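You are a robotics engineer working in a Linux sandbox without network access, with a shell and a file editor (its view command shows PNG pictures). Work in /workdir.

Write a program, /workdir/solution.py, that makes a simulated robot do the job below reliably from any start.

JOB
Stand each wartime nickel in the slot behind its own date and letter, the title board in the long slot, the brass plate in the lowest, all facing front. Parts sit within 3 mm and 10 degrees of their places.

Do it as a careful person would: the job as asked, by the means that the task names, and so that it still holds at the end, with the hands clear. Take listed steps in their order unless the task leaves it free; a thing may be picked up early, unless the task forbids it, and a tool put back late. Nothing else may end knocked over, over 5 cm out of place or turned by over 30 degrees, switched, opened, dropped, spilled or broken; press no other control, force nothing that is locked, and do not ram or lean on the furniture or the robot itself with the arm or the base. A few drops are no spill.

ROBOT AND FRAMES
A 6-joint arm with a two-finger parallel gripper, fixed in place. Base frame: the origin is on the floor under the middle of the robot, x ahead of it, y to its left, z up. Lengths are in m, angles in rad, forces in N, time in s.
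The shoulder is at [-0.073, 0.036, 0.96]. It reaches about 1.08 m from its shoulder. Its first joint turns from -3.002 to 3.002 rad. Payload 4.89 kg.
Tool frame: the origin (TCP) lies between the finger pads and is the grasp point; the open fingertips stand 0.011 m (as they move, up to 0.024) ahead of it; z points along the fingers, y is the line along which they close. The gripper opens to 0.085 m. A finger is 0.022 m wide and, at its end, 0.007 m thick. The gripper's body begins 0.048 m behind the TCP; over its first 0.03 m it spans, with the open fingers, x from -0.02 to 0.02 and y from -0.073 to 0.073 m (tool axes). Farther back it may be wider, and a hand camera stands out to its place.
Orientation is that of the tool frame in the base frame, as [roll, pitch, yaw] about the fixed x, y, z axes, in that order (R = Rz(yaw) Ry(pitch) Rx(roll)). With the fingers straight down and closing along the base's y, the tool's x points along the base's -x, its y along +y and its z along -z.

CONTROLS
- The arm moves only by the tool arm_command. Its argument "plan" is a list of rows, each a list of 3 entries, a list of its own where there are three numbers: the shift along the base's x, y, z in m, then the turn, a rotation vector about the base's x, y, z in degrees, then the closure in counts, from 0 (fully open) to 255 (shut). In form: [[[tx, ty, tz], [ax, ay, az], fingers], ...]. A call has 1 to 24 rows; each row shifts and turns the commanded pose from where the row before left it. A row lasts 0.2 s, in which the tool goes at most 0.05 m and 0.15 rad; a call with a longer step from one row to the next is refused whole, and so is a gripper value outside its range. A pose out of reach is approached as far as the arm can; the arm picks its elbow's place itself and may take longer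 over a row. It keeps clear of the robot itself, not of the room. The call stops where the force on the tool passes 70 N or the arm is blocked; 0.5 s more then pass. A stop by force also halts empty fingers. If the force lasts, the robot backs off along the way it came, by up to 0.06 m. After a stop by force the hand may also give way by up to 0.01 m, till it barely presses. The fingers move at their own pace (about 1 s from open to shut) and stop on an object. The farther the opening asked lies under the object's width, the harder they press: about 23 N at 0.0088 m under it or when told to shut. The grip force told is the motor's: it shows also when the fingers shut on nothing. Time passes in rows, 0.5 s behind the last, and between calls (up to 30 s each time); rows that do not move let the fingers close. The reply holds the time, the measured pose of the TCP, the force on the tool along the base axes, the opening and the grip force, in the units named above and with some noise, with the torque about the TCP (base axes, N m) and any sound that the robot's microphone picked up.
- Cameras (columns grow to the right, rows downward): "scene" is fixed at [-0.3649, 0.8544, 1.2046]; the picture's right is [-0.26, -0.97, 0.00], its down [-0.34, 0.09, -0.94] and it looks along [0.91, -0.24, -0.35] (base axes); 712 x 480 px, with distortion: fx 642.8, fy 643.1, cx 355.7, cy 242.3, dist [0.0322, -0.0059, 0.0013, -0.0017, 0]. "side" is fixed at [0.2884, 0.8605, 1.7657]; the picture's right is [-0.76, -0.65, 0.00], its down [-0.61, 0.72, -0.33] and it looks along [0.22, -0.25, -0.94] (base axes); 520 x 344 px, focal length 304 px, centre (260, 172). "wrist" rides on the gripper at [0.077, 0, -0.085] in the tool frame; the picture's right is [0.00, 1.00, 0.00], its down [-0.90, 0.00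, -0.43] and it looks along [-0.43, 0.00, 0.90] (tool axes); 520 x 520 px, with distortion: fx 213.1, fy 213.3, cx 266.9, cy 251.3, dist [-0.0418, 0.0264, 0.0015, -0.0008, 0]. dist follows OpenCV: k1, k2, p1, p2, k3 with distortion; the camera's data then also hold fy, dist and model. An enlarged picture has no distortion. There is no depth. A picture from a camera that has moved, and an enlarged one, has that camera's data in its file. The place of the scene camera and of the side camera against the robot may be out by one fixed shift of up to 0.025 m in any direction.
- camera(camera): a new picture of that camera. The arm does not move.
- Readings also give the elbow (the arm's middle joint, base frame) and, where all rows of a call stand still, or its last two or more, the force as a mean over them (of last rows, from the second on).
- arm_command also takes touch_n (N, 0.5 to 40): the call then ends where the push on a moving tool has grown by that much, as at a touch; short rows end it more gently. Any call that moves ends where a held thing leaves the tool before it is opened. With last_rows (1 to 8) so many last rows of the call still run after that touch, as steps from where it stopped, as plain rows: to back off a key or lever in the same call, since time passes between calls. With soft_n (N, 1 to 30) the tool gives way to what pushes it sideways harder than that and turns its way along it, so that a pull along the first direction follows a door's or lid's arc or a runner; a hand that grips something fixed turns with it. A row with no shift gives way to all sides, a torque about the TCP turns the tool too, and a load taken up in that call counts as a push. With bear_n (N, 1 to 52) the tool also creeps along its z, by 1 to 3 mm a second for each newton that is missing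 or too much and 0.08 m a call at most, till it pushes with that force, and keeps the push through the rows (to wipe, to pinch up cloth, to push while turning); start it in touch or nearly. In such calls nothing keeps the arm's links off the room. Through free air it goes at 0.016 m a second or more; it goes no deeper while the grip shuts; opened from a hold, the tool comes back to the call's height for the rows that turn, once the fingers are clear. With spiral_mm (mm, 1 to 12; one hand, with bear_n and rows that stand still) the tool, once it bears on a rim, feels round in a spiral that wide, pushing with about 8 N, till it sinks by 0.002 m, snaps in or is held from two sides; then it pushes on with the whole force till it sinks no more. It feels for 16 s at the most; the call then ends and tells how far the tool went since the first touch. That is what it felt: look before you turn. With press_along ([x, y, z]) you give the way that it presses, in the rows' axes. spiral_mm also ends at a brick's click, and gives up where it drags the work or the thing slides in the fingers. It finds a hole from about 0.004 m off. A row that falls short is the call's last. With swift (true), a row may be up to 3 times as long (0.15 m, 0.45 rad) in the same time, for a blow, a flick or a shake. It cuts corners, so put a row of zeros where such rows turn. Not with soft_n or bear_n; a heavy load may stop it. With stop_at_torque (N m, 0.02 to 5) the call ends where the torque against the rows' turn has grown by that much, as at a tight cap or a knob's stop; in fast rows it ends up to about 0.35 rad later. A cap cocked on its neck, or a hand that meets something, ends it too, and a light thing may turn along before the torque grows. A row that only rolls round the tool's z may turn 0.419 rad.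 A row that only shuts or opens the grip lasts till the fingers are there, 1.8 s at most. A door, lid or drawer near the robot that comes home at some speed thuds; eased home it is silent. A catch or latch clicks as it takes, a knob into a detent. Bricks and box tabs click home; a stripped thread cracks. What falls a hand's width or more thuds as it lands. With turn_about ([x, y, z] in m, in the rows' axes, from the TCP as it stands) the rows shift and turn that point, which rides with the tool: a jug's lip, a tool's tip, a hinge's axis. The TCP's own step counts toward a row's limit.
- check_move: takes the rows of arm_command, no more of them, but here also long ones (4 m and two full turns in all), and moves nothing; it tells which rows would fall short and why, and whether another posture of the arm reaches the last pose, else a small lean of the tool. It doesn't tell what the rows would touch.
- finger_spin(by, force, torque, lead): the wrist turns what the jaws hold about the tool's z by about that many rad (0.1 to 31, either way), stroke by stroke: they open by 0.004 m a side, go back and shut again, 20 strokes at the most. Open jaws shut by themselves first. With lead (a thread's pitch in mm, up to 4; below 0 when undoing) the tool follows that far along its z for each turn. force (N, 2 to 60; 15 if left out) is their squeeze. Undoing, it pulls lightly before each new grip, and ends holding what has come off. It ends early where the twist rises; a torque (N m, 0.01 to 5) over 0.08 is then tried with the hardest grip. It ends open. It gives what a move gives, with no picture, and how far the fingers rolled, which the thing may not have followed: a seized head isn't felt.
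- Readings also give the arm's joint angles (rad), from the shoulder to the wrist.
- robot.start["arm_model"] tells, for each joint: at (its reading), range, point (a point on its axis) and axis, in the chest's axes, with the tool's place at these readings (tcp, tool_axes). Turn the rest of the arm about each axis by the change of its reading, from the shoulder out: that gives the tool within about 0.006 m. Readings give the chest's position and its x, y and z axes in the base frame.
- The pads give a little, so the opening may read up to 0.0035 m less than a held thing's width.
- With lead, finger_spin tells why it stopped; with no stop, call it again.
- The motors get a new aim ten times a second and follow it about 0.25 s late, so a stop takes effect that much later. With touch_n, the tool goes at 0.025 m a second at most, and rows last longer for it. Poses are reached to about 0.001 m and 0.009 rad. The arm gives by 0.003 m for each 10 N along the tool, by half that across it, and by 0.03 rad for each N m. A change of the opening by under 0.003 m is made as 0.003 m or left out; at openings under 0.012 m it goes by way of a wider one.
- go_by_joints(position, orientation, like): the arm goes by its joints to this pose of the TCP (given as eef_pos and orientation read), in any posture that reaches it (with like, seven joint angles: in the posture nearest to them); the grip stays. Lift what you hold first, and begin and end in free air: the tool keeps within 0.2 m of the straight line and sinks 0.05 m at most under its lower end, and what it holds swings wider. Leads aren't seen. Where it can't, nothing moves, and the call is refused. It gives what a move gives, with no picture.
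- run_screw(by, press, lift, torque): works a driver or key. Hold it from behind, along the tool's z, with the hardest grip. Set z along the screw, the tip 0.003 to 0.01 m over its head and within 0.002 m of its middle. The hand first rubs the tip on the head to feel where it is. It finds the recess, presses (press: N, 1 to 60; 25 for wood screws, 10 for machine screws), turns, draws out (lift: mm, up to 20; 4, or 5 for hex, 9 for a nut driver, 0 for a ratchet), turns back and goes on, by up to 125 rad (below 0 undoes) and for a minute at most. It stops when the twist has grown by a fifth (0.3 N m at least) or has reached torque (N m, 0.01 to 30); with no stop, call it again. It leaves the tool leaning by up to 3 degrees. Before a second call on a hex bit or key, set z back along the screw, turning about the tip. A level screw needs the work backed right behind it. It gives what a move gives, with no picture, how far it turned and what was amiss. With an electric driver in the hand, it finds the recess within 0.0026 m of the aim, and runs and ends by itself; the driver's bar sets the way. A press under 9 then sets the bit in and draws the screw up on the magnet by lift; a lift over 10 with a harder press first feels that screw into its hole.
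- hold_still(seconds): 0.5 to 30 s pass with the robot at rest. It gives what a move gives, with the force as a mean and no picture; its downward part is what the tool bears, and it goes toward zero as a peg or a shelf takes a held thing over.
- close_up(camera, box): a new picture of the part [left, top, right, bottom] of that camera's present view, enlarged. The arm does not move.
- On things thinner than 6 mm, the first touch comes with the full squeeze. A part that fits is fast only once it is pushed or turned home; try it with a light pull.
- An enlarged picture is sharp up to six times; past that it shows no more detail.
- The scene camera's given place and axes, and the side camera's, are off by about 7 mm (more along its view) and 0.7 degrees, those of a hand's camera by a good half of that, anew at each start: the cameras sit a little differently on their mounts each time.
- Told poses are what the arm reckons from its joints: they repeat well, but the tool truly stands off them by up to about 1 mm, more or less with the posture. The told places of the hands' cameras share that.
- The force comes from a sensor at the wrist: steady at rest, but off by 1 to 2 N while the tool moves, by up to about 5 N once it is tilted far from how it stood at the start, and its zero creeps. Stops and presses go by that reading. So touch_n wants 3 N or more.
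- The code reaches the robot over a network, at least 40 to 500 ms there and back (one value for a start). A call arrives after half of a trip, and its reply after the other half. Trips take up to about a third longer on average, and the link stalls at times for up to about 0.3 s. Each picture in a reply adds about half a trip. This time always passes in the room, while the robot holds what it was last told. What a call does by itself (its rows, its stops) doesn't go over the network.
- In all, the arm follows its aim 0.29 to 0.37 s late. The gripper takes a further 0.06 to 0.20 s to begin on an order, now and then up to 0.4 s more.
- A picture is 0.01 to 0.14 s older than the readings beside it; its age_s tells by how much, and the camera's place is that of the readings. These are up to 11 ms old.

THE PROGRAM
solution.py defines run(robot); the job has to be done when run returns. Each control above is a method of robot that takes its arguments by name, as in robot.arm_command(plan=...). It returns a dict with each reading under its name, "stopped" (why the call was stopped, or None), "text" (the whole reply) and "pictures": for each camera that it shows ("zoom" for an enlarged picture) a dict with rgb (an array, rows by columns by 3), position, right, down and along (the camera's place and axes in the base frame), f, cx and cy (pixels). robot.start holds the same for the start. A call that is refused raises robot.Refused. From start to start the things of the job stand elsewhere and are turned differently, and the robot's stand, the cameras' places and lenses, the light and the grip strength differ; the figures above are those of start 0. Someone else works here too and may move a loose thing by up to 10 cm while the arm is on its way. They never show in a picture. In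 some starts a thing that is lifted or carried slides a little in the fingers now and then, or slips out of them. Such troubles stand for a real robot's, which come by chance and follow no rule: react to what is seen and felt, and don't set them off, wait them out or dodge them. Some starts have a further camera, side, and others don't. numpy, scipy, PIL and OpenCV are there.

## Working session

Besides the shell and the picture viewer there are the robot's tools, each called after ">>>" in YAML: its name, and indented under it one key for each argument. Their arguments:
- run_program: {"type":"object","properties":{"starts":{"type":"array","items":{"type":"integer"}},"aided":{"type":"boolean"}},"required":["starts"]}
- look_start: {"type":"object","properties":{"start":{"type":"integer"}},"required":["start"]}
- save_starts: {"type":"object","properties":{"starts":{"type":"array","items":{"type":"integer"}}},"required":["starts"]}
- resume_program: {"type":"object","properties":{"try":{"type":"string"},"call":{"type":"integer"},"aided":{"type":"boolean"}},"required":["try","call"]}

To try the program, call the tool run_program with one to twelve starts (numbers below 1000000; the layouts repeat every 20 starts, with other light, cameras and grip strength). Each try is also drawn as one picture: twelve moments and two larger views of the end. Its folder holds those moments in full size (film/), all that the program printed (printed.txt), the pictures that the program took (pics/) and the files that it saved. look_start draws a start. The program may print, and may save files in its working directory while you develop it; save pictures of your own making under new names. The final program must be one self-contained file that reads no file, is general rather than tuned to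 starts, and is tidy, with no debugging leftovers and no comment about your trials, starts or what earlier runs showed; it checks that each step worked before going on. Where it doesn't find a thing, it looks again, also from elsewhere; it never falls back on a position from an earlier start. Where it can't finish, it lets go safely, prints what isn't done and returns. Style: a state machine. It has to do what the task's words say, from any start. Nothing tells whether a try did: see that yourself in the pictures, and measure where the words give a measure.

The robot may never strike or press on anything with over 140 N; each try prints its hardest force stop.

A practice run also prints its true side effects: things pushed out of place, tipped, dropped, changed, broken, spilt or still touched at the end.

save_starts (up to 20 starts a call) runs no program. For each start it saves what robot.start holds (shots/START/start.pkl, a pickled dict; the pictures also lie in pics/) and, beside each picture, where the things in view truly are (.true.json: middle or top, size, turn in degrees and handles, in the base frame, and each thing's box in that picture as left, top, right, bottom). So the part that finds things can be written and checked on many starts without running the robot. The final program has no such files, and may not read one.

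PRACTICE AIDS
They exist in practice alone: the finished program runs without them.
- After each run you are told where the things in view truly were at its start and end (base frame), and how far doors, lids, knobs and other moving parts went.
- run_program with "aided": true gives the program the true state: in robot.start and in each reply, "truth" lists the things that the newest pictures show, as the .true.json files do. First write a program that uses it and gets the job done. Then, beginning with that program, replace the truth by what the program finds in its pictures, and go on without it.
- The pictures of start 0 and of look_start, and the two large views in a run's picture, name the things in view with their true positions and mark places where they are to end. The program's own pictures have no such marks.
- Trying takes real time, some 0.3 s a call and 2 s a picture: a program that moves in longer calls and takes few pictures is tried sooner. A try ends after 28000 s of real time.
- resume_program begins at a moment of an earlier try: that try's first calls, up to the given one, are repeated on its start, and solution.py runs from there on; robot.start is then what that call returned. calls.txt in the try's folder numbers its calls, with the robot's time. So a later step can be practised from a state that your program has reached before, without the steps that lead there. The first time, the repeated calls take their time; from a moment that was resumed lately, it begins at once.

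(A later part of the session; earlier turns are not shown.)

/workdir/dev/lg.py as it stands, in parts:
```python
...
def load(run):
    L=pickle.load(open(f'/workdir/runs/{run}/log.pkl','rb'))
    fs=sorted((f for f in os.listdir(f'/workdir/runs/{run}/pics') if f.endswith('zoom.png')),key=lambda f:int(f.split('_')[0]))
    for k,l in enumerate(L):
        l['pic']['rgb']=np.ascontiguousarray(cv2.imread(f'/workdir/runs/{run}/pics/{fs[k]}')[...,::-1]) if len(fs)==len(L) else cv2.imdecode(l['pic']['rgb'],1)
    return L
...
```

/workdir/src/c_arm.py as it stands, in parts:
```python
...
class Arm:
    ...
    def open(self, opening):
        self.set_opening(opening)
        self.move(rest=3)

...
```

```bash
cd /workdir && cat src/c_arm.py src/d_plan.py src/zz_dev.py
```

```text
# ---------------------------------------------------------------- the arm

FULL_OPENING = 85.3 * MM
HALF_FINGER = 11 * MM
LINK_RADIUS = 50 * MM
ROLL_LIMIT = 2.98
LEAST_SPARE = 3 * MM
ROOMY = 5 * MM
GIVE = 0.56 * MM    # how far the commanded pose runs ahead of the tool for each newton borne
DOWNWARD = pose(rotation=np.diag([1.0, -1.0, -1.0]))
CAMERA = pose([0.077, 0, -0.085], [[0, -0.9036, -0.4283], [1, 0, 0], [0, -0.4283, 0.9036]])


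class Slipped(Exception):
    """The held part has left the fingers."""


def tool_pose(position, yaw, tilt=(0, 0, 0)):
    """Fingers down with the camera toward yaw, then tipped by the rotation vector tilt."""
    return pose(position) @ turn(tilt) @ turn(UP * yaw) @ DOWNWARD


def yaw_and_tilt(tool):
    axis = np.cross(-UP, tool[:3, 2])
    sine = np.linalg.norm(axis)
    tilt = axis / max(sine, 1e-9) * math.atan2(sine, -tool[2, 2])
    return bearing(turn(-tilt)[:3, :3] @ tool[:3, 0]), tilt


def fingertip(opening):
    """How far the fingertips stand ahead of the TCP at that opening."""
    return math.sqrt(0.0575 ** 2 - (opening / 2 - 0.0057) ** 2) - 0.033


@functools.cache
def hand_points(opening):
    """Points on the outside of the hand, in the tool frame."""
    tip, half = fingertip(opening) / MM, opening / 2 / MM
    outer = [(11, half + 6.5, tip), (11, half + 12.5, tip - 7), (11, half + 12.5, tip - 39),
             (14, half + 28, tip - 44), (14, half + 32.5, tip - 51),
             (14, 62 + 0.16 * half, -65 - 0.5 * half)]
    pad = [(11, half, tip), (11, half, tip - 37.5)]
    links = [(20, half + 12, tip - 44), (20, 20, -80), (37.5, 20, -100)]
    palm = [(20, 15, -48), (20, 0, -48), (37.5, 0, -100)]
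    lines = ((outer, (2, 6, 3, 2, 5)), (pad, (7,)), (links, (5, 3)), (palm, (2, 6)))
    sections = np.vstack([np.linspace(start, end, count, endpoint=False) for line, counts in lines
                          for start, end, count in zip(line, line[1:], counts)])
    points = [sections * [x, y, 1] for x in np.linspace(-1, 1, 5) for y in (-1, 1)]
    points += [lattice([32, 26, 32], 3) + [82, 0, -98], lattice([24, 36, 40], 3) + [-42, 0, -100]]
    return np.vstack(points) * MM


def clearances(points, boxes, radius=0.0):
    """How far each set of balls keeps from the boxes (frame, size), up to ROOMY; below zero inside."""
    flat = np.ascontiguousarray(points.reshape(-1, 3).T, np.float32)
    low, high = flat.min(axis=1, initial=9), flat.max(axis=1, initial=-9)
    least = np.full(flat.shape[1], ROOMY, np.float32)
    for frame, size in boxes:
        half = size / 2 + radius
        extent = np.abs(frame[:3, :3]) @ half + ROOMY
        if (frame[:3, 3] > low - extent).all() and (frame[:3, 3] < high + extent).all():
            near = np.flatnonzero(flat[2] < np.float32(frame[2, 3] + extent[2]))
            back = inverse(frame).astype(np.float32)
            local = back[:3, :3] @ flat.take(near, axis=1) + back[:3, 3:]
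            beyond = (np.abs(local) - np.float32(half)[:, None]).max(axis=0)
            least[near] = np.minimum(least[near], beyond)
    return least.reshape(points.shape[:-1]).min(axis=-1)


class Arm:
    """Moves the tool in rows and keeps track of the commanded and the measured pose."""

    def __init__(self, robot):
        self.robot = robot
        model = robot.start["arm_model"]
        points, axes = np.array(model["point"]), np.array(model["axis"])
        self.base = np.array(robot.start["chest position"]) + points[0]
        self.length = sum(np.linalg.norm(np.cross(b - a, axes[1]))
                          for a, b in ((points[1], points[3]), (points[3], points[4])))
        self.offset = (points[6] - points[0]) @ axes[1]
        self.wrist = abs((points[6] - points[5]) @ axes[5])
        self.hand = (model["tcp"] - points[5]) @ axes[6]
        self.closure = 0
        self.held_width = None
        self.read(robot.start)
        self.aim = self.tool

    def read(self, reply):
        self.tool = pose(reply["eef_pos"],
                         Rotation.from_euler("xyz", reply["orientation"]).as_matrix())
        self.opening = reply["grip_width"]
        self.stopped = reply.get("stopped")
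        if self.held_width is not None and self.opening < self.held_width - 1.5 * MM:
            self.held_width, self.aim = None, self.tool
            raise Slipped

    def wrist_at(self, tools):
        """The wrist's centre, the first joint's angle, its heading and the wrist link's way."""
        fingers = tools[..., :3, 2]
        centre = tools[..., :3, 3] - self.hand * fingers
        x, y = centre[..., 0] - self.base[0], centre[..., 1] - self.base[1]
        swing = np.arctan2(y, x) - np.arcsin(np.minimum(1, self.offset / np.hypot(x, y)))
        radial = np.stack([np.cos(swing), np.sin(swing), 0 * swing], axis=-1)
        link = UP * (fingers * radial).sum(axis=-1, keepdims=True) - radial * fingers[..., 2:]
        return centre, swing, radial, link / (np.linalg.norm(link, axis=-1, keepdims=True) + 1e-9)

    def posture(self, tools):
        """The reach to spare, the first joint's angle and the last joint's at each tool pose."""
        centre, swing, radial, link = self.wrist_at(tools)
        joint = centre - self.wrist * link - self.base
        spare = self.length - np.hypot((joint * radial).sum(axis=-1), joint[..., 2])
        across, along = ((link * tools[..., :3, axis]).sum(axis=-1) for axis in (1, 0))
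        return spare, swing, np.arctan2(across, -along)

    def spare(self, tools):
        """The reach to spare at each tool pose; below zero where the arm cannot take it."""
        spare, _, roll = self.posture(tools)
        return np.where((np.abs(roll) < ROLL_LIMIT) & (spare < 0.5), spare, -1.0)

    def links(self, tools):
        """Points along the middle of the hand's body, the wrist and the forearm's end."""
        centre, _, radial, link = self.wrist_at(tools)
        joint = centre - self.wrist * link
        forearm = joint - self.offset * np.cross(UP, radial)
        chain = [tools[..., :3, 3] - 0.135 * tools[..., :3, 2], centre, joint, forearm,
                 0.7 * forearm + 0.3 * self.base]
        return np.concatenate([np.linspace(start, end, 4, axis=-2)
                               for start, end in zip(chain, chain[1:])], axis=-2)

    def outward(self, point):
        return heading(bearing(point - self.base))

    def drawn_in(self, tool, spare=LEAST_SPARE):
        """The pose, moved toward the robot as far as it takes to reach it."""
        for _ in range(20):
            lack = spare - self.posture(tool)[0]
            if lack < 0.1 * MM:
                break
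            tool = shifted(tool, -lack * self.outward(tool[:3, 3]))
        return tool

    def path(self, start, goal, step):
        """Poses from start to goal, turning the way round that the wrist allows."""
        (yaw, tilt), (goal_yaw, goal_tilt) = yaw_and_tilt(start), yaw_and_tilt(goal)
        (_, swing, roll), (_, goal_swing, goal_roll) = self.posture(start), self.posture(goal)
        sweep = goal_yaw - yaw
        sweep += math.tau * round((goal_swing - swing - goal_roll + roll - sweep) / math.tau)
        count = math.ceil(max(distance(start, goal) / step, 1,
                              (abs(sweep) + np.linalg.norm(goal_tilt - tilt)) / 0.135))
        return [tool_pose(start[:3, 3] + (goal - start)[:3, 3] * share,
                          yaw + sweep * share, tilt + (goal_tilt - tilt) * share)
                for share in np.arange(1, count + 1) / count]

    def move(self, *goals, step=0.04, rest=2, touch=None):
        """Goes through the goals and rests for some rows. Tells whether it got there."""
        poses = [self.aim]
        for start, goal in zip((self.aim, *goals), goals):
            for tool in map(self.drawn_in, self.path(start, goal, step)):
                poses += self.path(poses[-1], tool, 0.048)
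        poses += [poses[-1]] * rest
        options = {"touch_n": touch} if touch else {}
        for first in range(0, len(poses) - 1, 24):
            stretch = poses[first:first + 25]
            rows = [[(b - a)[:3, 3].tolist(), np.degrees(turn_between(a, b)).tolist(), self.closure]
                    for a, b in zip(stretch, stretch[1:])]
            self.read(self.robot.arm_command(plan=rows, **options))
            self.aim = stretch[-1]
            if (self.stopped or distance(self.aim, self.tool) > 6 * MM
                    or angle_between(self.aim, self.tool) > 3 * DEG):
                self.aim = self.tool
                return False
        if rest and (distance(self.aim, self.tool) > 2 * MM
                     or angle_between(self.aim, self.tool) > 1 * DEG):
            self.aim = self.tool
        return True

    def press(self, force, soft=True):
        """Presses straight down with that force; if soft, it gives way to the sides."""
        rows = [[[0, 0, 0], [0, 0, 0], self.closure]] * 12
        reply = self.robot.arm_command(plan=rows, bear_n=force, press_along=[0, 0, -1],
                                       **({"soft_n": 1} if soft else {}))
        self.read(reply)
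        self.aim = shifted(self.tool, -UP * GIVE * max(reply["force"][2], 0))

    def set_opening(self, opening):
        self.held_width = None
        self.closure = int(np.clip(round(255 * (1 - opening / FULL_OPENING)), 0, 255))

    def open(self, opening):
        self.set_opening(opening)
        self.move(rest=3)

    def grip(self, width):
        """Shuts the fingers. Tells whether they hold something of that width."""
        self.open(width - 12 * MM)
        if abs(self.opening - width) < 2.5 * MM:
            self.held_width = self.opening
        return self.held_width is not None

    def settle(self, goal, point):
        """Trims the commanded pose until this point of the tool stands where the goal puts it."""
        for _ in range(4):
            error = carry(goal, point) - carry(self.tool, point)
            if np.linalg.norm(error[:2]) < 0.35 * MM and abs(error[2]) < 0.8 * MM:
                break
            if not self.move(shifted(self.aim, np.clip(0.85 * error, -2 * MM, 2 * MM)), rest=1):
                break


class Eye:
    """The hand camera: where to hold it, and its pictures."""

    def __init__(self, arm):
        self.arm = arm
        self.mount = np.zeros(6)
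        picture = arm.robot.start["pictures"]["wrist"]
        self.focal, self.centre = picture["f"], np.array([picture["cx"], picture["cy"]])
        self.width = picture["rgb"].shape[0]

    def pixels(self, tool, points):
        local = carry(inverse(nudged(tool @ CAMERA, self.mount)), points)
        return self.centre + self.focal * local[:, :2] / np.maximum(local[:, 2:], 1 * MM)

    def look(self, points):
        """A picture enlarged around the points."""
        pixels = np.clip(self.pixels(self.arm.tool, points), 0, self.width)
        side = np.clip(1.06 * np.ptp(pixels, axis=0).max() + 6, self.width / 6, self.width)
        low = np.clip((pixels.min(0) + pixels.max(0) - side) / 2, 0, self.width - side)
        box = [int(value) for value in (*low, *(low + side))]
        reply = self.arm.robot.close_up(camera="wrist", box=box)
        return View(reply["pictures"]["zoom"], self.mount)

    def vantage(self, place, points, like):
        """A tool pose near like in its turn, the camera near place and the points in clear view."""
        tilt = np.cross(self.arm.outward(place), UP)
        turns = [like] + [tool_pose(place, yaw * DEG, tilt * lean * DEG)
                          for yaw in range(0, 360, 20) for lean in (0, 15, 30)]
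        best, least = self.arm.aim, math.inf
        for tool in turns:
            wanted = pose(place - tool[:3, :3] @ CAMERA[:3, 3], tool[:3, :3])
            tool = self.arm.drawn_in(wanted, 10 * MM)
            pixels = self.pixels(tool, points)
            hidden = np.maximum(np.maximum([20, 20] - pixels, pixels - [500, 268]), 0).max()
            cost = hidden / 10 + distance(tool, wanted) / 0.02 + angle_between(tool, like)
            if self.arm.spare(tool) > 0 and cost < least:
                best, least = tool, cost
        return best


# ---------------------------------------------------------------- planning a grasp

STEEPEST = 61 * DEG
HOVER = 12 * MM
REGRASP_COST = 8


class Grasp:
    """A way to hold a part: the tool's pose in the part's frame and the openings used."""

    def __init__(self, tip, width, by_faces, cost, give):
        self.width, self.by_faces, self.cost, self.give = width, by_faces, cost, give
        self.force = 12 if cost < 6 else 7
        self.tool = tip @ pose([0, 0, -fingertip(width)])
        self.wide = min(width + (10 if by_faces else 14) * MM, FULL_OPENING)
        self.narrow = min(width + 6.3 * MM, FULL_OPENING)

    def points(self, opening):
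        """The hand in the part's frame: open, shut, and open on its way in."""
        points = hand_points(opening)
        return carry(self.tool, np.vstack([points, hand_points(self.width)[::3],
                                           points[::2] - [0, 0, 20 * MM]]))


def grasps_from_above(kind, size):
    """Grasps as (pose of the fingertips, width, by faces, cost, give) for a part of that size."""
    overlap = kind.overlap if kind is not PLATE else 7 * MM
    middle, deep = (size[2] - overlap) / 2, pose([0, 0, overlap / 2])
    for tilt, share in itertools.product(np.arange(-6, 7) * 7.5 * DEG, (0, -0.15, 0.15, -0.3, 0.3)):
        tip = tool_pose([share * size[0], 0, middle], 0, [0, tilt, 0]) @ deep
        yield tip, size[1], True, 4 * (kind is PLATE) + 2 * abs(share), np.zeros(3)
    if size[0] > FULL_OPENING - 10 * MM:
        return
    middle, deep = (size[2] - kind.overlap) / 2, pose([0, 0, kind.overlap / 2])
    for tilt in np.arange(-5, 6) * 7.5 * DEG:
        tip = tool_pose([0, 0, middle], math.pi / 2, [tilt, 0, 0]) @ deep
        yield tip, size[0], False, 4 * (kind is not PLATE), np.zeros(3)
    # A part that lies is pinched by its edges with one corner of the fingertips.
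    tilts = np.array([30, 37.5, 45, 52.5, 60, 75, 90]) * DEG
    for tilt, side, share, under in itertools.product(tilts, (-1, 1), (0.2, 0.38), (0, 4 * MM)):
        corner = [0, side * (size[1] / 2 + under), share * size[2]]
        tip = tool_pose(corner, math.pi / 2, [side * tilt, 0, 0]) @ pose([-side * HALF_FINGER, 0, 0])
        yield (tip, size[0], False, (6 if under else 8) + 4 * share,
               np.array([0, 0 if under else -side * 3 * MM, 0]))


def is_upright(frame):
    return abs(frame[2, 1]) < 0.05


def leaning(frame, kind, lean):
    """The part leant in its slot."""
    height = np.abs(frame[2, :3]) @ kind.size
    pivot = pose(frame[:3, 3] + UP * (kind.slot_depth - height) / 2)
    return pivot @ turn(np.cross(frame[:3, 1], UP) * lean) @ inverse(pivot) @ frame


class Planner:
    """Chooses among all the grasps of one kind of part."""

    def __init__(self, arm, kind):
        self.arm, self.kind, self.grasps = arm, kind, []
        for spin, roll in itertools.product(QUARTER_TURNS, HALF_TURNS):
            size = np.abs(spin[:3, :3]) @ kind.size
            for tip, width, by_faces, cost, give in grasps_from_above(kind, size.round(4)):
                self.grasps.append(Grasp(spin @ tip @ roll, width, by_faces, cost, carry(spin, give)))
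        body = [(np.eye(4), kind.size)]
        self.grasps = [g for g in self.grasps
                       if clearances(carry(g.tool, hand_points(g.wide)), body) > 3 * MM]
        self.tools = np.array([g.tool for g in self.grasps])
        self.by_faces = np.array([g.by_faces for g in self.grasps])
        self.cost = np.array([g.cost for g in self.grasps])
        self.taking = np.array([g.points(g.wide) + g.give for g in self.grasps], np.float32)
        self.leaving = np.array([g.points(g.narrow) + g.give for g in self.grasps], np.float32)

    def reach(self, frame):
        """For each grasp the cost of the arm's posture, and the part's frame leant to suit it."""
        arm, kind = self.arm, self.kind
        leans = np.array([0, -0.5, 0.5, -1, 1] if is_upright(frame) else [0]) * kind.lean
        frames = np.array([leaning(frame, kind, lean) for lean in leans])
        tools = frames[:, None] @ self.tools
        spare = np.min([arm.spare(tools), arm.spare(tools @ pose([0, 0, -kind.overlap - 8 * MM])),
                        arm.spare(shifted(tools, UP * (kind.slot_depth + HOVER))),
                        arm.spare(shifted(tools, UP * 55 * MM)) + 9 * MM], axis=0)
        tilt = np.arccos(np.clip(-tools[..., 2, 2], -1, 1))
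        cost = (np.abs(leans[:, None]) / (0.6 * DEG) + np.maximum(14 * MM - spare, 0) / (4 * MM)
                + tilt / (30 * DEG) + np.maximum(tilt - 45 * DEG, 0) / (10 * DEG)
                + np.maximum(np.abs(arm.posture(tools)[2]) - 2.8, 0) * 10)
        cost[(spare < LEAST_SPARE) | (tilt > STEEPEST)] = np.inf
        cost[1:, ~self.by_faces] = np.inf
        return cost.min(axis=0), frames[cost.argmin(axis=0)]

    def stance(self, frame, obstacles, taking, among=True):
        """For each grasp the cost of taking or leaving the part at that frame."""
        cost, frames = self.reach(frame)
        cost[~(np.isfinite(cost) & among)] = np.inf
        open_ones = np.flatnonzero(np.isfinite(cost))
        tools = frames[open_ones] @ self.tools[open_ones]
        points = carry(frames[open_ones].astype(np.float32),
                       (self.taking if taking else self.leaving)[open_ones])
        room = np.minimum(clearances(points, obstacles),
                          clearances(self.arm.links(tools), obstacles, LINK_RADIUS))
        cost[open_ones] += np.where(room > 1 * MM, (ROOMY - room) / (1.5 * MM), np.inf)
        if not taking:
            pads = tools[:, :3, 3] + 10 * MM * tools[:, :3, 2] - frame[:3, 3]
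            cost[open_ones] += np.abs(pads @ np.cross(frame[:3, 1], UP)) * 4 / self.kind.size[0]
        return cost

    def first_move(self, take, targets, obstacles):
        """The cheapest way to targets[0], where need be with new grasps at the other targets.

        take is the cost of each grasp at the start. Gives the whole cost, the first grasp and
        the number of the first target.
        """
        among = np.isfinite(take) | (len(targets) > 1)
        leave = np.array([self.stance(target, obstacles, False, among) for target in targets])
        left = np.r_[0, np.full(len(targets) - 1, np.inf)]
        if len(targets) > 1:
            retake = np.array([self.stance(target, obstacles, True) for target in targets[1:]])
            for _ in range(3):
                onward = (leave + left[:, None]).min(axis=0) + self.cost
                left[1:] = REGRASP_COST + (retake + onward).min(axis=1)
        total = take + self.cost + leave + left[:, None]
        target, grasp = np.unravel_index(total.argmin(), total.shape)
        return total.min(), self.grasps[grasp], target

    def leant(self, frame, grasp):
        return self.reach(frame)[1][self.grasps.index(grasp)]



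# ======== DEV HOOK (not in final) ========
import pickle as _pk, traceback as _tb, time as _time
np.set_printoptions(precision=1, suppress=True, linewidth=200)
_T0 = _time.time(); _LOG = []; _F = open("dev.txt", "w") if __name__ != "solution" else None
def dbg(*a): print(*a, file=_F, flush=True)
class _Spy:
    def __init__(s, r): s.r = r; s.start = r.start; s.Refused = r.Refused; s.n = 0; s.truth = {}; s.last = r.start; s.job = None; s.state = ""; s.t = 0
    def __getattr__(s, name):
        def call(**kw):
            if s.n > 1300 or _time.time() - _T0 > 2400: raise SystemError("dev budget spent")
            try: rep = getattr(s.r, name)(**kw)
            except s.r.Refused as e: dbg("   REFUSED", s.n, str(e)[:300]); s.n += 1; raise
            s.n += 1
            if "time" in rep: s.last = rep; s.t = rep["time"]
            if rep.get("stopped") and "as much as was asked" not in rep["stopped"]: dbg("   STOP", s.n, s.state, rep["stopped"][:110], np.array(rep["eef_pos"]) * 1000, rep["force"])
            for line in rep["text"].split("\n"):
                if any(k in line for k in ("sound", "heard", "short")): dbg("   TEXT", s.n, line[:160])
            if rep.get("pictures"):
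                j = s.job; s.things = rep.get("truth"); r = j.room
                pic = dict(list(rep["pictures"].values())[0]); pic["rgb"] = cv2.imencode(".jpg", pic["rgb"], [1, 97])[1]
                _LOG.append(dict(n=s.n, pic=pic, state=s.state, tool=j.arm.tool, mount=j.eye.mount, stand=r.stand, table=r.table, part=j.part and j.part.name,
                                 parts={p.name: {k: getattr(p, k) for k in ("pose", "rest", "last", "berth", "shade", "moved", "placed", "mouth")} for p in r.parts},
                                 in_hand=j.in_hand, truth=rep.get("truth"), opening=j.arm.opening))
            return rep
        return call
def _near(spy, frame, key):
    T = [t for t in (getattr(spy, "things", None) or []) if key in t["name"]]
    if not T or frame is None: return ""
    t = min(T, key=lambda t: np.linalg.norm(np.array(t["centre"]) - frame[:3, 3]))
    e = (frame[:3, 3] - t["centre"]) @ frame[:3, :3] * 1000
    return f"err{e} yaw{(bearing(frame[:, 0]) / DEG - t['yaw'] + 180) % 360 - 180:.1f} tilt{math.degrees(math.acos(min(1, frame[2, 2]))):.0f}/{t['tilt']}"
_KEY = lambda p: "holder" if p.kind is HOLDER else p.name
def run(robot):
    spy = _Spy(robot); job = Job(spy); spy.job = job; room = job.room
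    push0 = job.push
    def push(goal, force, soft=True):
        gap = push0(goal, force, soft); d = inverse(job.target) @ job.arm.tool @ job.in_hand
        dbg(f"    push {force:.0f}N gap {gap * 1000:.1f} at{d[:3, 3] * 1000} rot{turn_between(np.eye(4), d) / DEG}", spy.last["force"], spy.last["moment"]); return gap
    job.push = push
    fo0 = fit_outline
    def fo(*a):
        F, sc = fo0(*a); dbg(f"    outline {sc:.2f} {F[:3, 3] * 1000}"); return F, sc
    globals()["fit_outline"] = fo
    np0 = room.note_part
    def npart(part, frame, views):
        q = np0(part, frame, views); d = inverse(room.seat_of(q)) @ frame
        dbg(f"    noted {q.name} placed={q.placed} seen{len(views)}", f"{d[:3, 3] * 1000} {turn_between(np.eye(4), d) / DEG}" if room.in_stand(frame) else f"at{frame[:3, 3] * 1000} up{-frame[2, 1]:.2f}", _near(spy, frame, _KEY(q))); return q
    room.note_part = npart
    state = globals().get("_first", lambda j: j.find_stand)(job)
    try:
        for _ in range(500):
            if not state: break
            name = spy.state = state.__name__; t0 = _time.process_time(); n0 = spy.n
            state = job.step(state); p = job.part; extra = ""
            if name in ("calibrate",): extra = f"mount{job.eye.mount * 1000} table {room.table:.4f}"
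            if name in ("calibrate", "sight_slot", "find_stand") and room.stand is not None: extra += " " + _near(spy, room.stand @ pose([0, 0, .035]), "stand") + f" {room.stand[:3, 3] * 1000} {bearing(room.stand[:, 0]) / DEG:.2f}"
            if name == "inspect": extra = f"leads {np.median(job.leads, axis=0) * 1000}"
            if name == "survey": extra = "missing " + str([q.name for q in room.parts if q.pose is None and not q.placed])
            if name == "choose" and p: extra = p.name
            if name == "sight_part": extra = _near(spy, p.pose, _KEY(p))
            if name == "take" and job.in_hand is not None: g = job.grasp; extra = f"{'F' if g.by_faces else 'E' if g.force == 12 else 'C'} cost={g.cost:.1f} z={g.tool[:3, 2]} tilt={math.degrees(math.acos(min(1, -job.arm.tool[2, 2]))):.0f} spare={job.arm.posture(job.arm.tool)[0] * 1000:.0f} w={job.arm.opening}"
            if name not in ("lift", "release", "choose") or state.__name__ not in ("sight_slot", "verify", "sight_part"):
                dbg(f"[{n0}-{spy.n} t{spy.t:.0f} c{_time.process_time() - t0:.1f}] {name} {p.name if p else ''} {extra}")
    except Exception:
        dbg(_tb.format_exc()); raise
    finally:
        _pk.dump(_LOG, open("log.pkl", "wb"))
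```

```bash
cd /workdir && cat > dev/tl.py <<'E'
import sys,pickle,numpy as np
L=pickle.load(open(f"runs/{sys.argv[1]}/log.pkl","rb"))
prev={}
for e in L:
    for t in e["truth"] or []:
        if "holder" in t["name"] and t["tilt"]>3 and t["centre"][2]>0.8:
            print(e["n"],e["state"],e["part"],t["name"],np.round(np.array(t["centre"])*1000,1),t["tilt"],t["yaw"])
E
python3 dev/tl.py 014_start11 | head -30; python3 - <<'E'
import pickle
L=pickle.load(open("/workdir/runs/014_start11/log.pkl","rb"))
print([(e["n"],e["state"]) for e in L if 295<e["n"]<400])
print(L[-1]["truth"][:3])
E
grep -n "1945 S" runs/014_start11/dev.txt | head; ls runs/014_start11 runs/014_start11/film
```

```text
158 verify 1942 S wartime nickel holder [513. 721. 847.] 6 61.0
160 sight_part 1943 P wartime nickel holder [513. 721. 847.] 6 61.0
169 sight_slot 1943 P wartime nickel holder [513. 721. 847.] 6 61.0
241 verify 1943 S wartime nickel holder [513. 721. 847.] 6 61.0
243 sight_part 1944 P wartime nickel holder [513. 721. 847.] 6 61.0
255 sight_slot 1944 P wartime nickel holder [513. 721. 847.] 6 61.0
390 verify brass plate wartime nickel holder [570. 726. 828.] 8 61.0
390 verify brass plate wartime nickel holder [513. 722. 847.] 8 61.0
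393 inspect brass plate wartime nickel holder [570. 726. 828.] 8 61.0
393 inspect brass plate wartime nickel holder [513. 722. 847.] 8 61.0
395 inspect brass plate wartime nickel holder [570. 726. 828.] 8 61.0
395 inspect brass plate wartime nickel holder [513. 722. 847.] 8 61.0
397 verify 1944 S wartime nickel holder [570. 726. 828.] 8 61.0
397 verify 1944 S wartime nickel holder [513. 722. 847.] 8 61.0
412 sight_slot 1944 S wartime nickel holder [513. 722. 847.] 8 61.0
424 verify 1944 S wartime nickel holder [513. 722. 847.] 8 61.0
426 search 1945 S wartime nickel holder [513. 722. 847.] 8 61.0
428 search 1945 S wartime nickel holder [513. 722. 847.] 8 61.0
430 search 1945 S wartime nickel holder [513. 722. 847.] 8 61.0
432 search 1945 S wartime nickel holder [513. 722. 847.] 8 61.0
434 search 1945 S wartime nickel holder [513. 722. 847.] 8 61.0
436 search 1945 S wartime nickel holder [513. 722. 847.] 8 61.0
438 search 1945 S wartime nickel holder [513. 722. 847.] 8 61.0
440 search 1945 S wartime nickel holder [513. 722. 847.] 8 61.0
442 search 1945 S wartime nickel holder [513. 722. 847.] 8 61.0
444 search 1945 S wartime nickel holder [513. 722. 847.] 8 61.0
446 search 1945 S wartime nickel holder [513. 722. 847.] 8 61.0
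448 search 1945 S wartime nickel holder [513. 722. 847.] 8 61.0
450 search 1945 S wartime nickel holder [513. 722. 847.] 8 61.0
452 search 1945 S wartime nickel holder [513. 722. 847.] 8 61.0
[(302, 'sight_slot'), (310, 'verify'), (312, 'sight_part'), (328, 'sight_slot'), (339, 'sight_slot'), (360, 'verify'), (362, 'sight_part'), (377, 'sight_slot'), (390, 'verify'), (393, 'inspect'), (395, 'inspect'), (397, 'verify')]
[{'name': 'stepped coin stand', 'centre': [0.529, 0.64, 0.796], 'size': [0.26, 0.2, 0.07], 'yaw': 61.0, 'tilt': 1, 'foot_top_z': [0.76, 0.833]}, {'name': 'wartime nickel holder', 'centre': [0.524, 0.536, 0.808], 'size': [0.05, 0.006, 0.05], 'yaw': 61.0, 'tilt': 1, 'foot_top_z': [0.783, 0.833]}, {'name': 'wartime nickel holder', 'centre': [0.554, 0.591, 0.808], 'size': [0.05, 0.006, 0.05], 'yaw': 61.0, 'tilt': 1, 'foot_top_z': [0.783, 0.833]}]
4:[22-24 t64 c0.1] sight_part 1945 S err[0.3 0.1 1.2] yaw0.4 tilt1/0
5:[24-33 t83 c0.1] take 1945 S F cost=0.0 z=[ 0.  0. -1.] tilt=1 spare=48 w=0.0065
6:[34-37 t92 c0.4] sight_slot 1945 S  err[ 1.5 -0.5  0.7] yaw0.1 tilt1/1 [530.7 640.9 761.7] 61.05
8:[37-42 t104 c0.1] insert 1945 S 
9:    noted 1945 S placed=True seen1 [-0.4 -0.2 -1.2] [-0.7  0.2 -0. ] err[ 0.7 -0.8 -1.1] yaw0.1 tilt2/1
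10:[44-47 t115 c0.4] verify 1945 S 
112:    noted 1945 S placed=False seen1 at[515.1 720.1 850.7] up0.09 err[-0.7 -3.   3.5] yaw0.5 tilt5/8
126:[424-424 t929 c6.8] choose 1945 S 1945 S
128:    noted 1945 S placed=False seen1 at[514.1 722.4 846.6] up0.16 err[ 0.9 -0.7 -0.5] yaw-0.1 tilt9/8
129:[424-432 t950 c3.4] search 1945 S 
runs/014_start11:
calls.txt
dev.txt
film
film.png
log.pkl
pics
printed.txt
solution.py

runs/014_start11/film:
00_0s.png
01_44s.png
02_90s.png
03_113s.png
04_166s.png
05_235s.png
06_331s.png
07_462s.png
08_636s.png
09_748s.png
10_880s.png
11_1030s.png
```

```bash
cd /workdir && for s in 3 10 13 14 15; do echo "== $s"; grep -E "STOP|REFUSED|TEXT|feel_about|lose|put_back|lay_down|search|placed=False|inspect|regain|finish" runs/014_start$s/dev.txt | cut -c1-170; grep push runs/014_start$s/dev.txt | awk '{printf "%s ", $4}'; echo; done
```

```text
== 3
[357-375 t818 c0.2] feel_about title board 
[408-412 t896 c1.6] inspect brass plate leads [ 0.4 -0.8]
[412-413 t898 c0.0] finish brass plate 
0.2 0.1 0.3 0.6 0.5 0.4 0.4 0.5 0.5 0.5 0.2 6.1 8.0 16.6 3.7 0.9 0.1 
== 10
   STOP 34 insert stopped in row 11: the held thing left the tool; the commanded pose is now the measured one [500.7 592.7 929.4] [0.3, -0.2, -0.3]
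[34-34 t84 c0.0] lose 1945 D 
    noted 1945 D placed=False seen1 [-1.5 -0.6  8.4] [-0.2  0.2 29.8] err[-0.5 -0.9 -0.4] yaw-0.2 tilt1/1
[34-43 t106 c4.2] search 1945 D 
[293-300 t730 c0.1] feel_about 1944 D 
[360-372 t885 c0.2] feel_about title board 
[403-408 t970 c0.9] inspect brass plate leads [ 0.2 -0. ]
[408-409 t972 c0.0] finish brass plate 
5.3 4.4 0.4 -0.7 -0.3 0.2 0.8 -0.2 0.4 7.6 7.2 16.3 7.2 0.8 16.1 13.7 22.2 8.9 -0.6 
== 13
[50-68 t143 c0.2] feel_about 1945 D 
[131-152 t309 c0.2] feel_about 1945 S 
[422-430 t878 c2.2] inspect brass plate leads [ 1.7 -0.1]
[430-431 t880 c0.0] finish brass plate 
8.4 8.5 9.6 8.4 0.1 0.3 8.7 8.9 9.6 8.4 0.5 0.5 0.5 -0.4 -1.4 0.4 0.7 0.8 -0.5 2.3 -0.6 
== 14
[266-276 t579 c0.1] feel_about 1944 P 
   STOP 289 sight_slot stopped in row 12: the held thing left the tool; the commanded pose is now the measured one [361.  663.4 953.1] [0.1, 0.4, 0.4]
   TEXT 289 heard: thud
[289-289 t607 c0.0] lose 1944 D 
    noted 1944 D placed=False seen0 at[330.4 799.2 770. ] up-1.00 err[-0.9 -0.9 -1.7] yaw-0.2 tilt87/90
[289-306 t640 c6.7] search 1944 D 
[314-319 t694 c0.1] lay_down 1944 D 
    noted 1944 D placed=False seen0 at[705.9 243.7 779.8] up-1.00 err[-1.  -0.1 -0.6] yaw-0.8 tilt87/90
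[319-328 t716 c3.1] search 1944 D 
[338-344 t774 c0.1] lay_down 1944 D 
    noted 1944 D placed=False seen1 at[373.5 668.4 792.7] up0.01 err[-1.5  0.8 -0.3] yaw-0.1 tilt0/0
[344-354 t794 c3.7] search 1944 D 
[438-449 t986 c0.1] feel_about title board 
[476-482 t1050 c1.8] inspect brass plate leads [-1.  -0.3]
[482-483 t1052 c0.0] finish brass plate 
4.8 -0.2 -0.0 -0.1 -0.2 -0.1 -0.1 -0.1 6.6 6.4 15.7 6.7 2.4 -0.2 4.6 7.3 15.9 -2.0 0.4 
== 15
[352-356 t696 c1.3] inspect brass plate leads [-0.3  0.5]
[356-357 t698 c0.0] finish brass plate 
-0.6 -0.3 -0.4 -0.4 -0.5 -0.3 -0.2 -0.7 -0.7 -0.2 -0.1 0.3 -0.2 
```

```bash
cd /workdir && python3 - <<'E'
import pickle,numpy as np
L=pickle.load(open("/workdir/runs/014_start11/log.pkl","rb"))
for tgt in ([.513,.722],[.570,.726]):
    prev=None
    for e in L:
        for t in e["truth"] or []:
            if "holder" in t["name"] and np.linalg.norm(np.array(t["centre"][:2])-tgt)<0.01:
                k=(tuple(t["centre"]),t["tilt"],t["yaw"],tuple(t["foot_top_z"]))
                if k!=prev: print(e["n"],e["state"],e["part"],k)
                prev=k
    print()
prev=None
for e in L:
    for t in e["truth"] or []:
        if "stand" in t["name"]:
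            k=(tuple(t["centre"]),t["tilt"],t["yaw"],tuple(t["foot_top_z"]))
            if k!=prev: print(e["n"],e["state"],e["part"],k)
            prev=k
E
sed -n 1,70p runs/014_start11/dev.txt | cut -c1-150
```

```text
47 verify 1945 S ((0.515, 0.72, 0.847), 1, 61.0, (0.822, 0.872))
158 verify 1942 S ((0.513, 0.721, 0.847), 6, 61.0, (0.822, 0.872))
181 verify 1943 P ((0.515, 0.72, 0.847), 1, 61.0, (0.822, 0.872))
241 verify 1943 S ((0.513, 0.721, 0.847), 6, 61.0, (0.822, 0.872))
264 verify 1944 P ((0.515, 0.72, 0.847), 1, 61.0, (0.822, 0.872))
390 verify brass plate ((0.513, 0.722, 0.847), 8, 61.0, (0.822, 0.872))

310 verify 1944 S ((0.573, 0.724, 0.827), 1, 61.0, (0.802, 0.853))
390 verify brass plate ((0.57, 0.726, 0.828), 8, 61.0, (0.802, 0.853))
424 verify 1944 S ((0.573, 0.724, 0.827), 1, 61.0, (0.802, 0.853))

2 find_stand None ((0.529, 0.64, 0.796), 1, 61.0, (0.76, 0.833))
[0-2 t4 c0.6] find_stand   err[ 6.6 -3.9 -8.7] yaw0.1 tilt1/1 [536.3 643.9 752.4] 61.08
[2-14 t31 c2.3] calibrate  mount[  2.1  -1.6 -11.2  -4.5   4.8  -0.1] table 0.7618 err[ 1.6 -0.5  0.8] yaw0.1 tilt1/1 [530.6 641.  761.8] 61.08
[14-22 t55 c7.5] survey  missing []
[22-24 t64 c0.1] sight_part 1945 S err[0.3 0.1 1.2] yaw0.4 tilt1/0
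[24-33 t83 c0.1] take 1945 S F cost=0.0 z=[ 0.  0. -1.] tilt=1 spare=48 w=0.0065
[34-37 t92 c0.4] sight_slot 1945 S  err[ 1.5 -0.5  0.7] yaw0.1 tilt1/1 [530.7 640.9 761.7] 61.05
    push 12N gap 0.5 at[-0.6  0.1  0.5] rot[-0.1  0.1  0.1] [0.5, 0.7, 11.0] [0.04, -0.02, 0.0]
[37-42 t104 c0.1] insert 1945 S 
    noted 1945 S placed=True seen1 [-0.4 -0.2 -1.2] [-0.7  0.2 -0. ] err[ 0.7 -0.8 -1.1] yaw0.1 tilt2/1
[44-47 t115 c0.4] verify 1945 S 
[47-49 t123 c0.2] sight_part 1945 D err[ 0.6 -0.5  1.4] yaw0.4 tilt0/0
[49-58 t141 c0.2] take 1945 D F cost=0.0 z=[ 0.  0. -1.] tilt=1 spare=144 w=0.0065
[59-62 t150 c0.3] sight_slot 1945 D  err[ 1.3 -0.7  0.7] yaw0.1 tilt1/1 [530.8 640.7 761.7] 61.08
    push 12N gap 1.1 at[0.2 0.3 1.1] rot[0.1 0.9 0.2] [-0.1, 0.3, 10.9] [0.07, -0.07, 0.0]
[62-68 t165 c0.1] insert 1945 D 
    noted 1945 D placed=True seen1 [ 0.3 -0.2 -1.2] [-0.5  0.1  0.1] err[ 1.2  0.  -1.4] yaw0.2 tilt1/1
[70-72 t170 c0.5] verify 1945 D 
[72-74 t176 c0.2] sight_part 1945 P err[-0.3  0.1  1. ] yaw0.1 tilt1/0
[74-83 t195 c0.2] take 1945 P F cost=0.0 z=[ 0.  0. -1.] tilt=1 spare=176 w=0.0065
[84-87 t205 c0.4] sight_slot 1945 P  err[ 1.3 -0.4  0.8] yaw0.1 tilt1/1 [530.6 640.7 761.8] 61.07
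    push 12N gap 0.4 at[-0.6  0.1  0.4] rot[0.2 0.5 0. ] [-0.1, -0.4, 11.5] [0.08, -0.03, -0.01]
[87-95 t221 c0.1] insert 1945 P 
    noted 1945 P placed=True seen1 [-0.3 -0.2 -1. ] [-0.9  0.2 -0.1] err[ 1.6 -0.3 -1.2] yaw0.0 tilt2/1
[97-99 t227 c0.3] verify 1945 P 
[99-101 t231 c0.1] sight_part 1942 P err[0.4 0.3 1.1] yaw0.0 tilt1/0
[101-113 t253 c0.2] take 1942 P F cost=0.0 z=[ 0.  0. -1.] tilt=1 spare=139 w=0.0065
[114-116 t258 c0.3] sight_slot 1942 P  err[ 1.4 -0.6  0.8] yaw0.1 tilt1/1 [530.7 640.8 761.9] 61.07
    push 12N gap -1.2 at[-0.5  0.4 -1.2] rot[-0.3 -1.  -0. ] [-0.3, 0.1, 12.1] [0.04, 0.06, 0.0]
[116-125 t282 c0.1] insert 1942 P 
    noted 1942 P placed=True seen1 [ 0.4 -0.  -0.8] [-0.8  0.2 -0.2] err[ 0.6 -0.4 -0.2] yaw-0.1 tilt2/1
[127-129 t287 c0.3] verify 1942 P 
[129-133 t302 c0.2] sight_part 1942 S err[ 0.4 -0.7  1.4] yaw0.2 tilt0/0
[133-145 t325 c0.2] take 1942 S F cost=0.0 z=[ 0.  0. -1.] tilt=0 spare=109 w=0.0065
[146-148 t331 c0.3] sight_slot 1942 S  err[ 1.4 -0.6  0.8] yaw0.0 tilt1/1 [530.8 640.7 761.8] 61.04
    push 12N gap 0.0 at[-0.6 -0.5  0. ] rot[ 0.2  0.  -0. ] [-0.1, -0.9, 11.5] [0.06, 0.02, 0.01]
[148-154 t351 c0.1] insert 1942 S 
    noted 1942 S placed=True seen1 [ 0.3 -0.1 -1.1] [-0.6  0.  -0.1] err[ 1.1 -1.  -0.3] yaw-0.1 tilt2/1
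[156-158 t357 c0.3] verify 1942 S 
[158-160 t361 c0.2] sight_part 1943 P err[ 0.6 -0.   1.5] yaw-0.0 tilt1/0
[160-165 t375 c0.2] take 1943 P F cost=0.0 z=[ 0.  0. -1.] tilt=1 spare=191 w=0.0065
[166-169 t385 c0.4] sight_slot 1943 P  err[ 1.5 -0.6  0.7] yaw0.1 tilt1/1 [530.8 640.9 761.8] 61.05
    push 12N gap 0.9 at[-0.4  0.4  1. ] rot[-0.2 -0.1  0.2] [0.0, 0.2, 11.0] [0.09, 0.02, 0.02]
[169-177 t403 c0.1] insert 1943 P 
    noted 1943 P placed=True seen1 [ 0.2 -0.3 -1.5] [-0.7 -0.  -0.2] err[ 2.   0.3 -1.2] yaw-0.1 tilt2/1
[179-181 t409 c0.4] verify 1943 P 
[181-183 t415 c0.2] sight_part 1943 D err[0.1 0.2 1.2] yaw0.4 tilt1/0
[183-195 t438 c0.2] take 1943 D F cost=0.3 z=[ 0.  0. -1.] tilt=1 spare=14 w=0.0065
[196-199 t447 c0.4] sight_slot 1943 D  err[ 1.4 -0.2  0.3] yaw0.1 tilt1/1 [530.4 641.1 761.3] 61.06
    push 12N gap 0.8 at[-0.5 -0.2  0.9] rot[ 0.3  0.7 -0.2] [-0.5, -0.1, 11.4] [0.05, 0.0, 0.0]
[199-207 t465 c0.1] insert 1943 D 
    noted 1943 D placed=True seen1 [ 0.2 -0.2 -1. ] [-0.5  0.3 -0.1] err[ 1.5 -0.8 -0.1] yaw-0.1 tilt1/1
[209-212 t476 c0.3] verify 1943 D 
[212-214 t481 c0.1] sight_part 1943 S err[ 0.4 -0.   1.5] yaw0.3 tilt1/0
[214-225 t502 c0.2] take 1943 S F cost=0.0 z=[ 0.  0. -1.] tilt=1 spare=81 w=0.0065
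[226-229 t511 c0.4] sight_slot 1943 S  err[ 1.3 -0.5  1. ] yaw0.1 tilt1/1 [530.6 640.8 762. ] 61.08
    push 12N gap -0.0 at[-0.8 -0.4 -0. ] rot[ 0.1 -0.3  0.1] [-0.3, -1.1, 11.9] [0.16, 0.05, 0.0]
[229-237 t528 c0.1] insert 1943 S 
    noted 1943 S placed=True seen1 [ 0.3 -0.2 -0.6] [-1.2  0.2 -0.1] err[ 1.3 -0.6 -0.1] yaw-0.1 tilt2/1
[239-241 t534 c0.3] verify 1943 S 
[241-243 t537 c0.2] sight_part 1944 P err[0.4 0.  1.1] yaw-0.0 tilt0/0
[243-251 t556 c0.1] take 1944 P F cost=0.0 z=[ 0.  0. -1.] tilt=1 spare=129 w=0.0065
[252-255 t565 c0.4] sight_slot 1944 P  err[ 1.3 -0.4  0.9] yaw0.1 tilt1/1 [530.5 640.8 761.9] 61.06
    push 12N gap 1.0 at[-0.2  0.   1. ] rot[-0.1  0.3  0.2] [0.6, -0.7, 11.4] [0.14, 0.13, -0.01]
[255-260 t579 c0.1] insert 1944 P 
    noted 1944 P placed=True seen1 [ 0.3 -0.2 -1.1] [-0.6 -0.1  0. ] err[ 1.1 -0.1 -0.5] yaw0.0 tilt2/1
[262-264 t584 c0.4] verify 1944 P 
[264-266 t589 c0.1] sight_part 1944 D err[ 1.  -0.1  1.2] yaw0.4 tilt0/0
[266-278 t613 c0.1] take 1944 D F cost=0.0 z=[ 0.  0. -1.] tilt=0 spare=67 w=0.0065
[279-282 t622 c0.4] sight_slot 1944 D  err[ 1.5 -0.4  0.8] yaw0.1 tilt1/1 [530.6 641.  761.8] 61.06
    push 12N gap 0.5 at[-0.4 -0.1  0.5] rot[ 0.1  0.4 -0.1] [-0.4, -0.4, 12.1] [0.03, 0.03, 0.0]
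```

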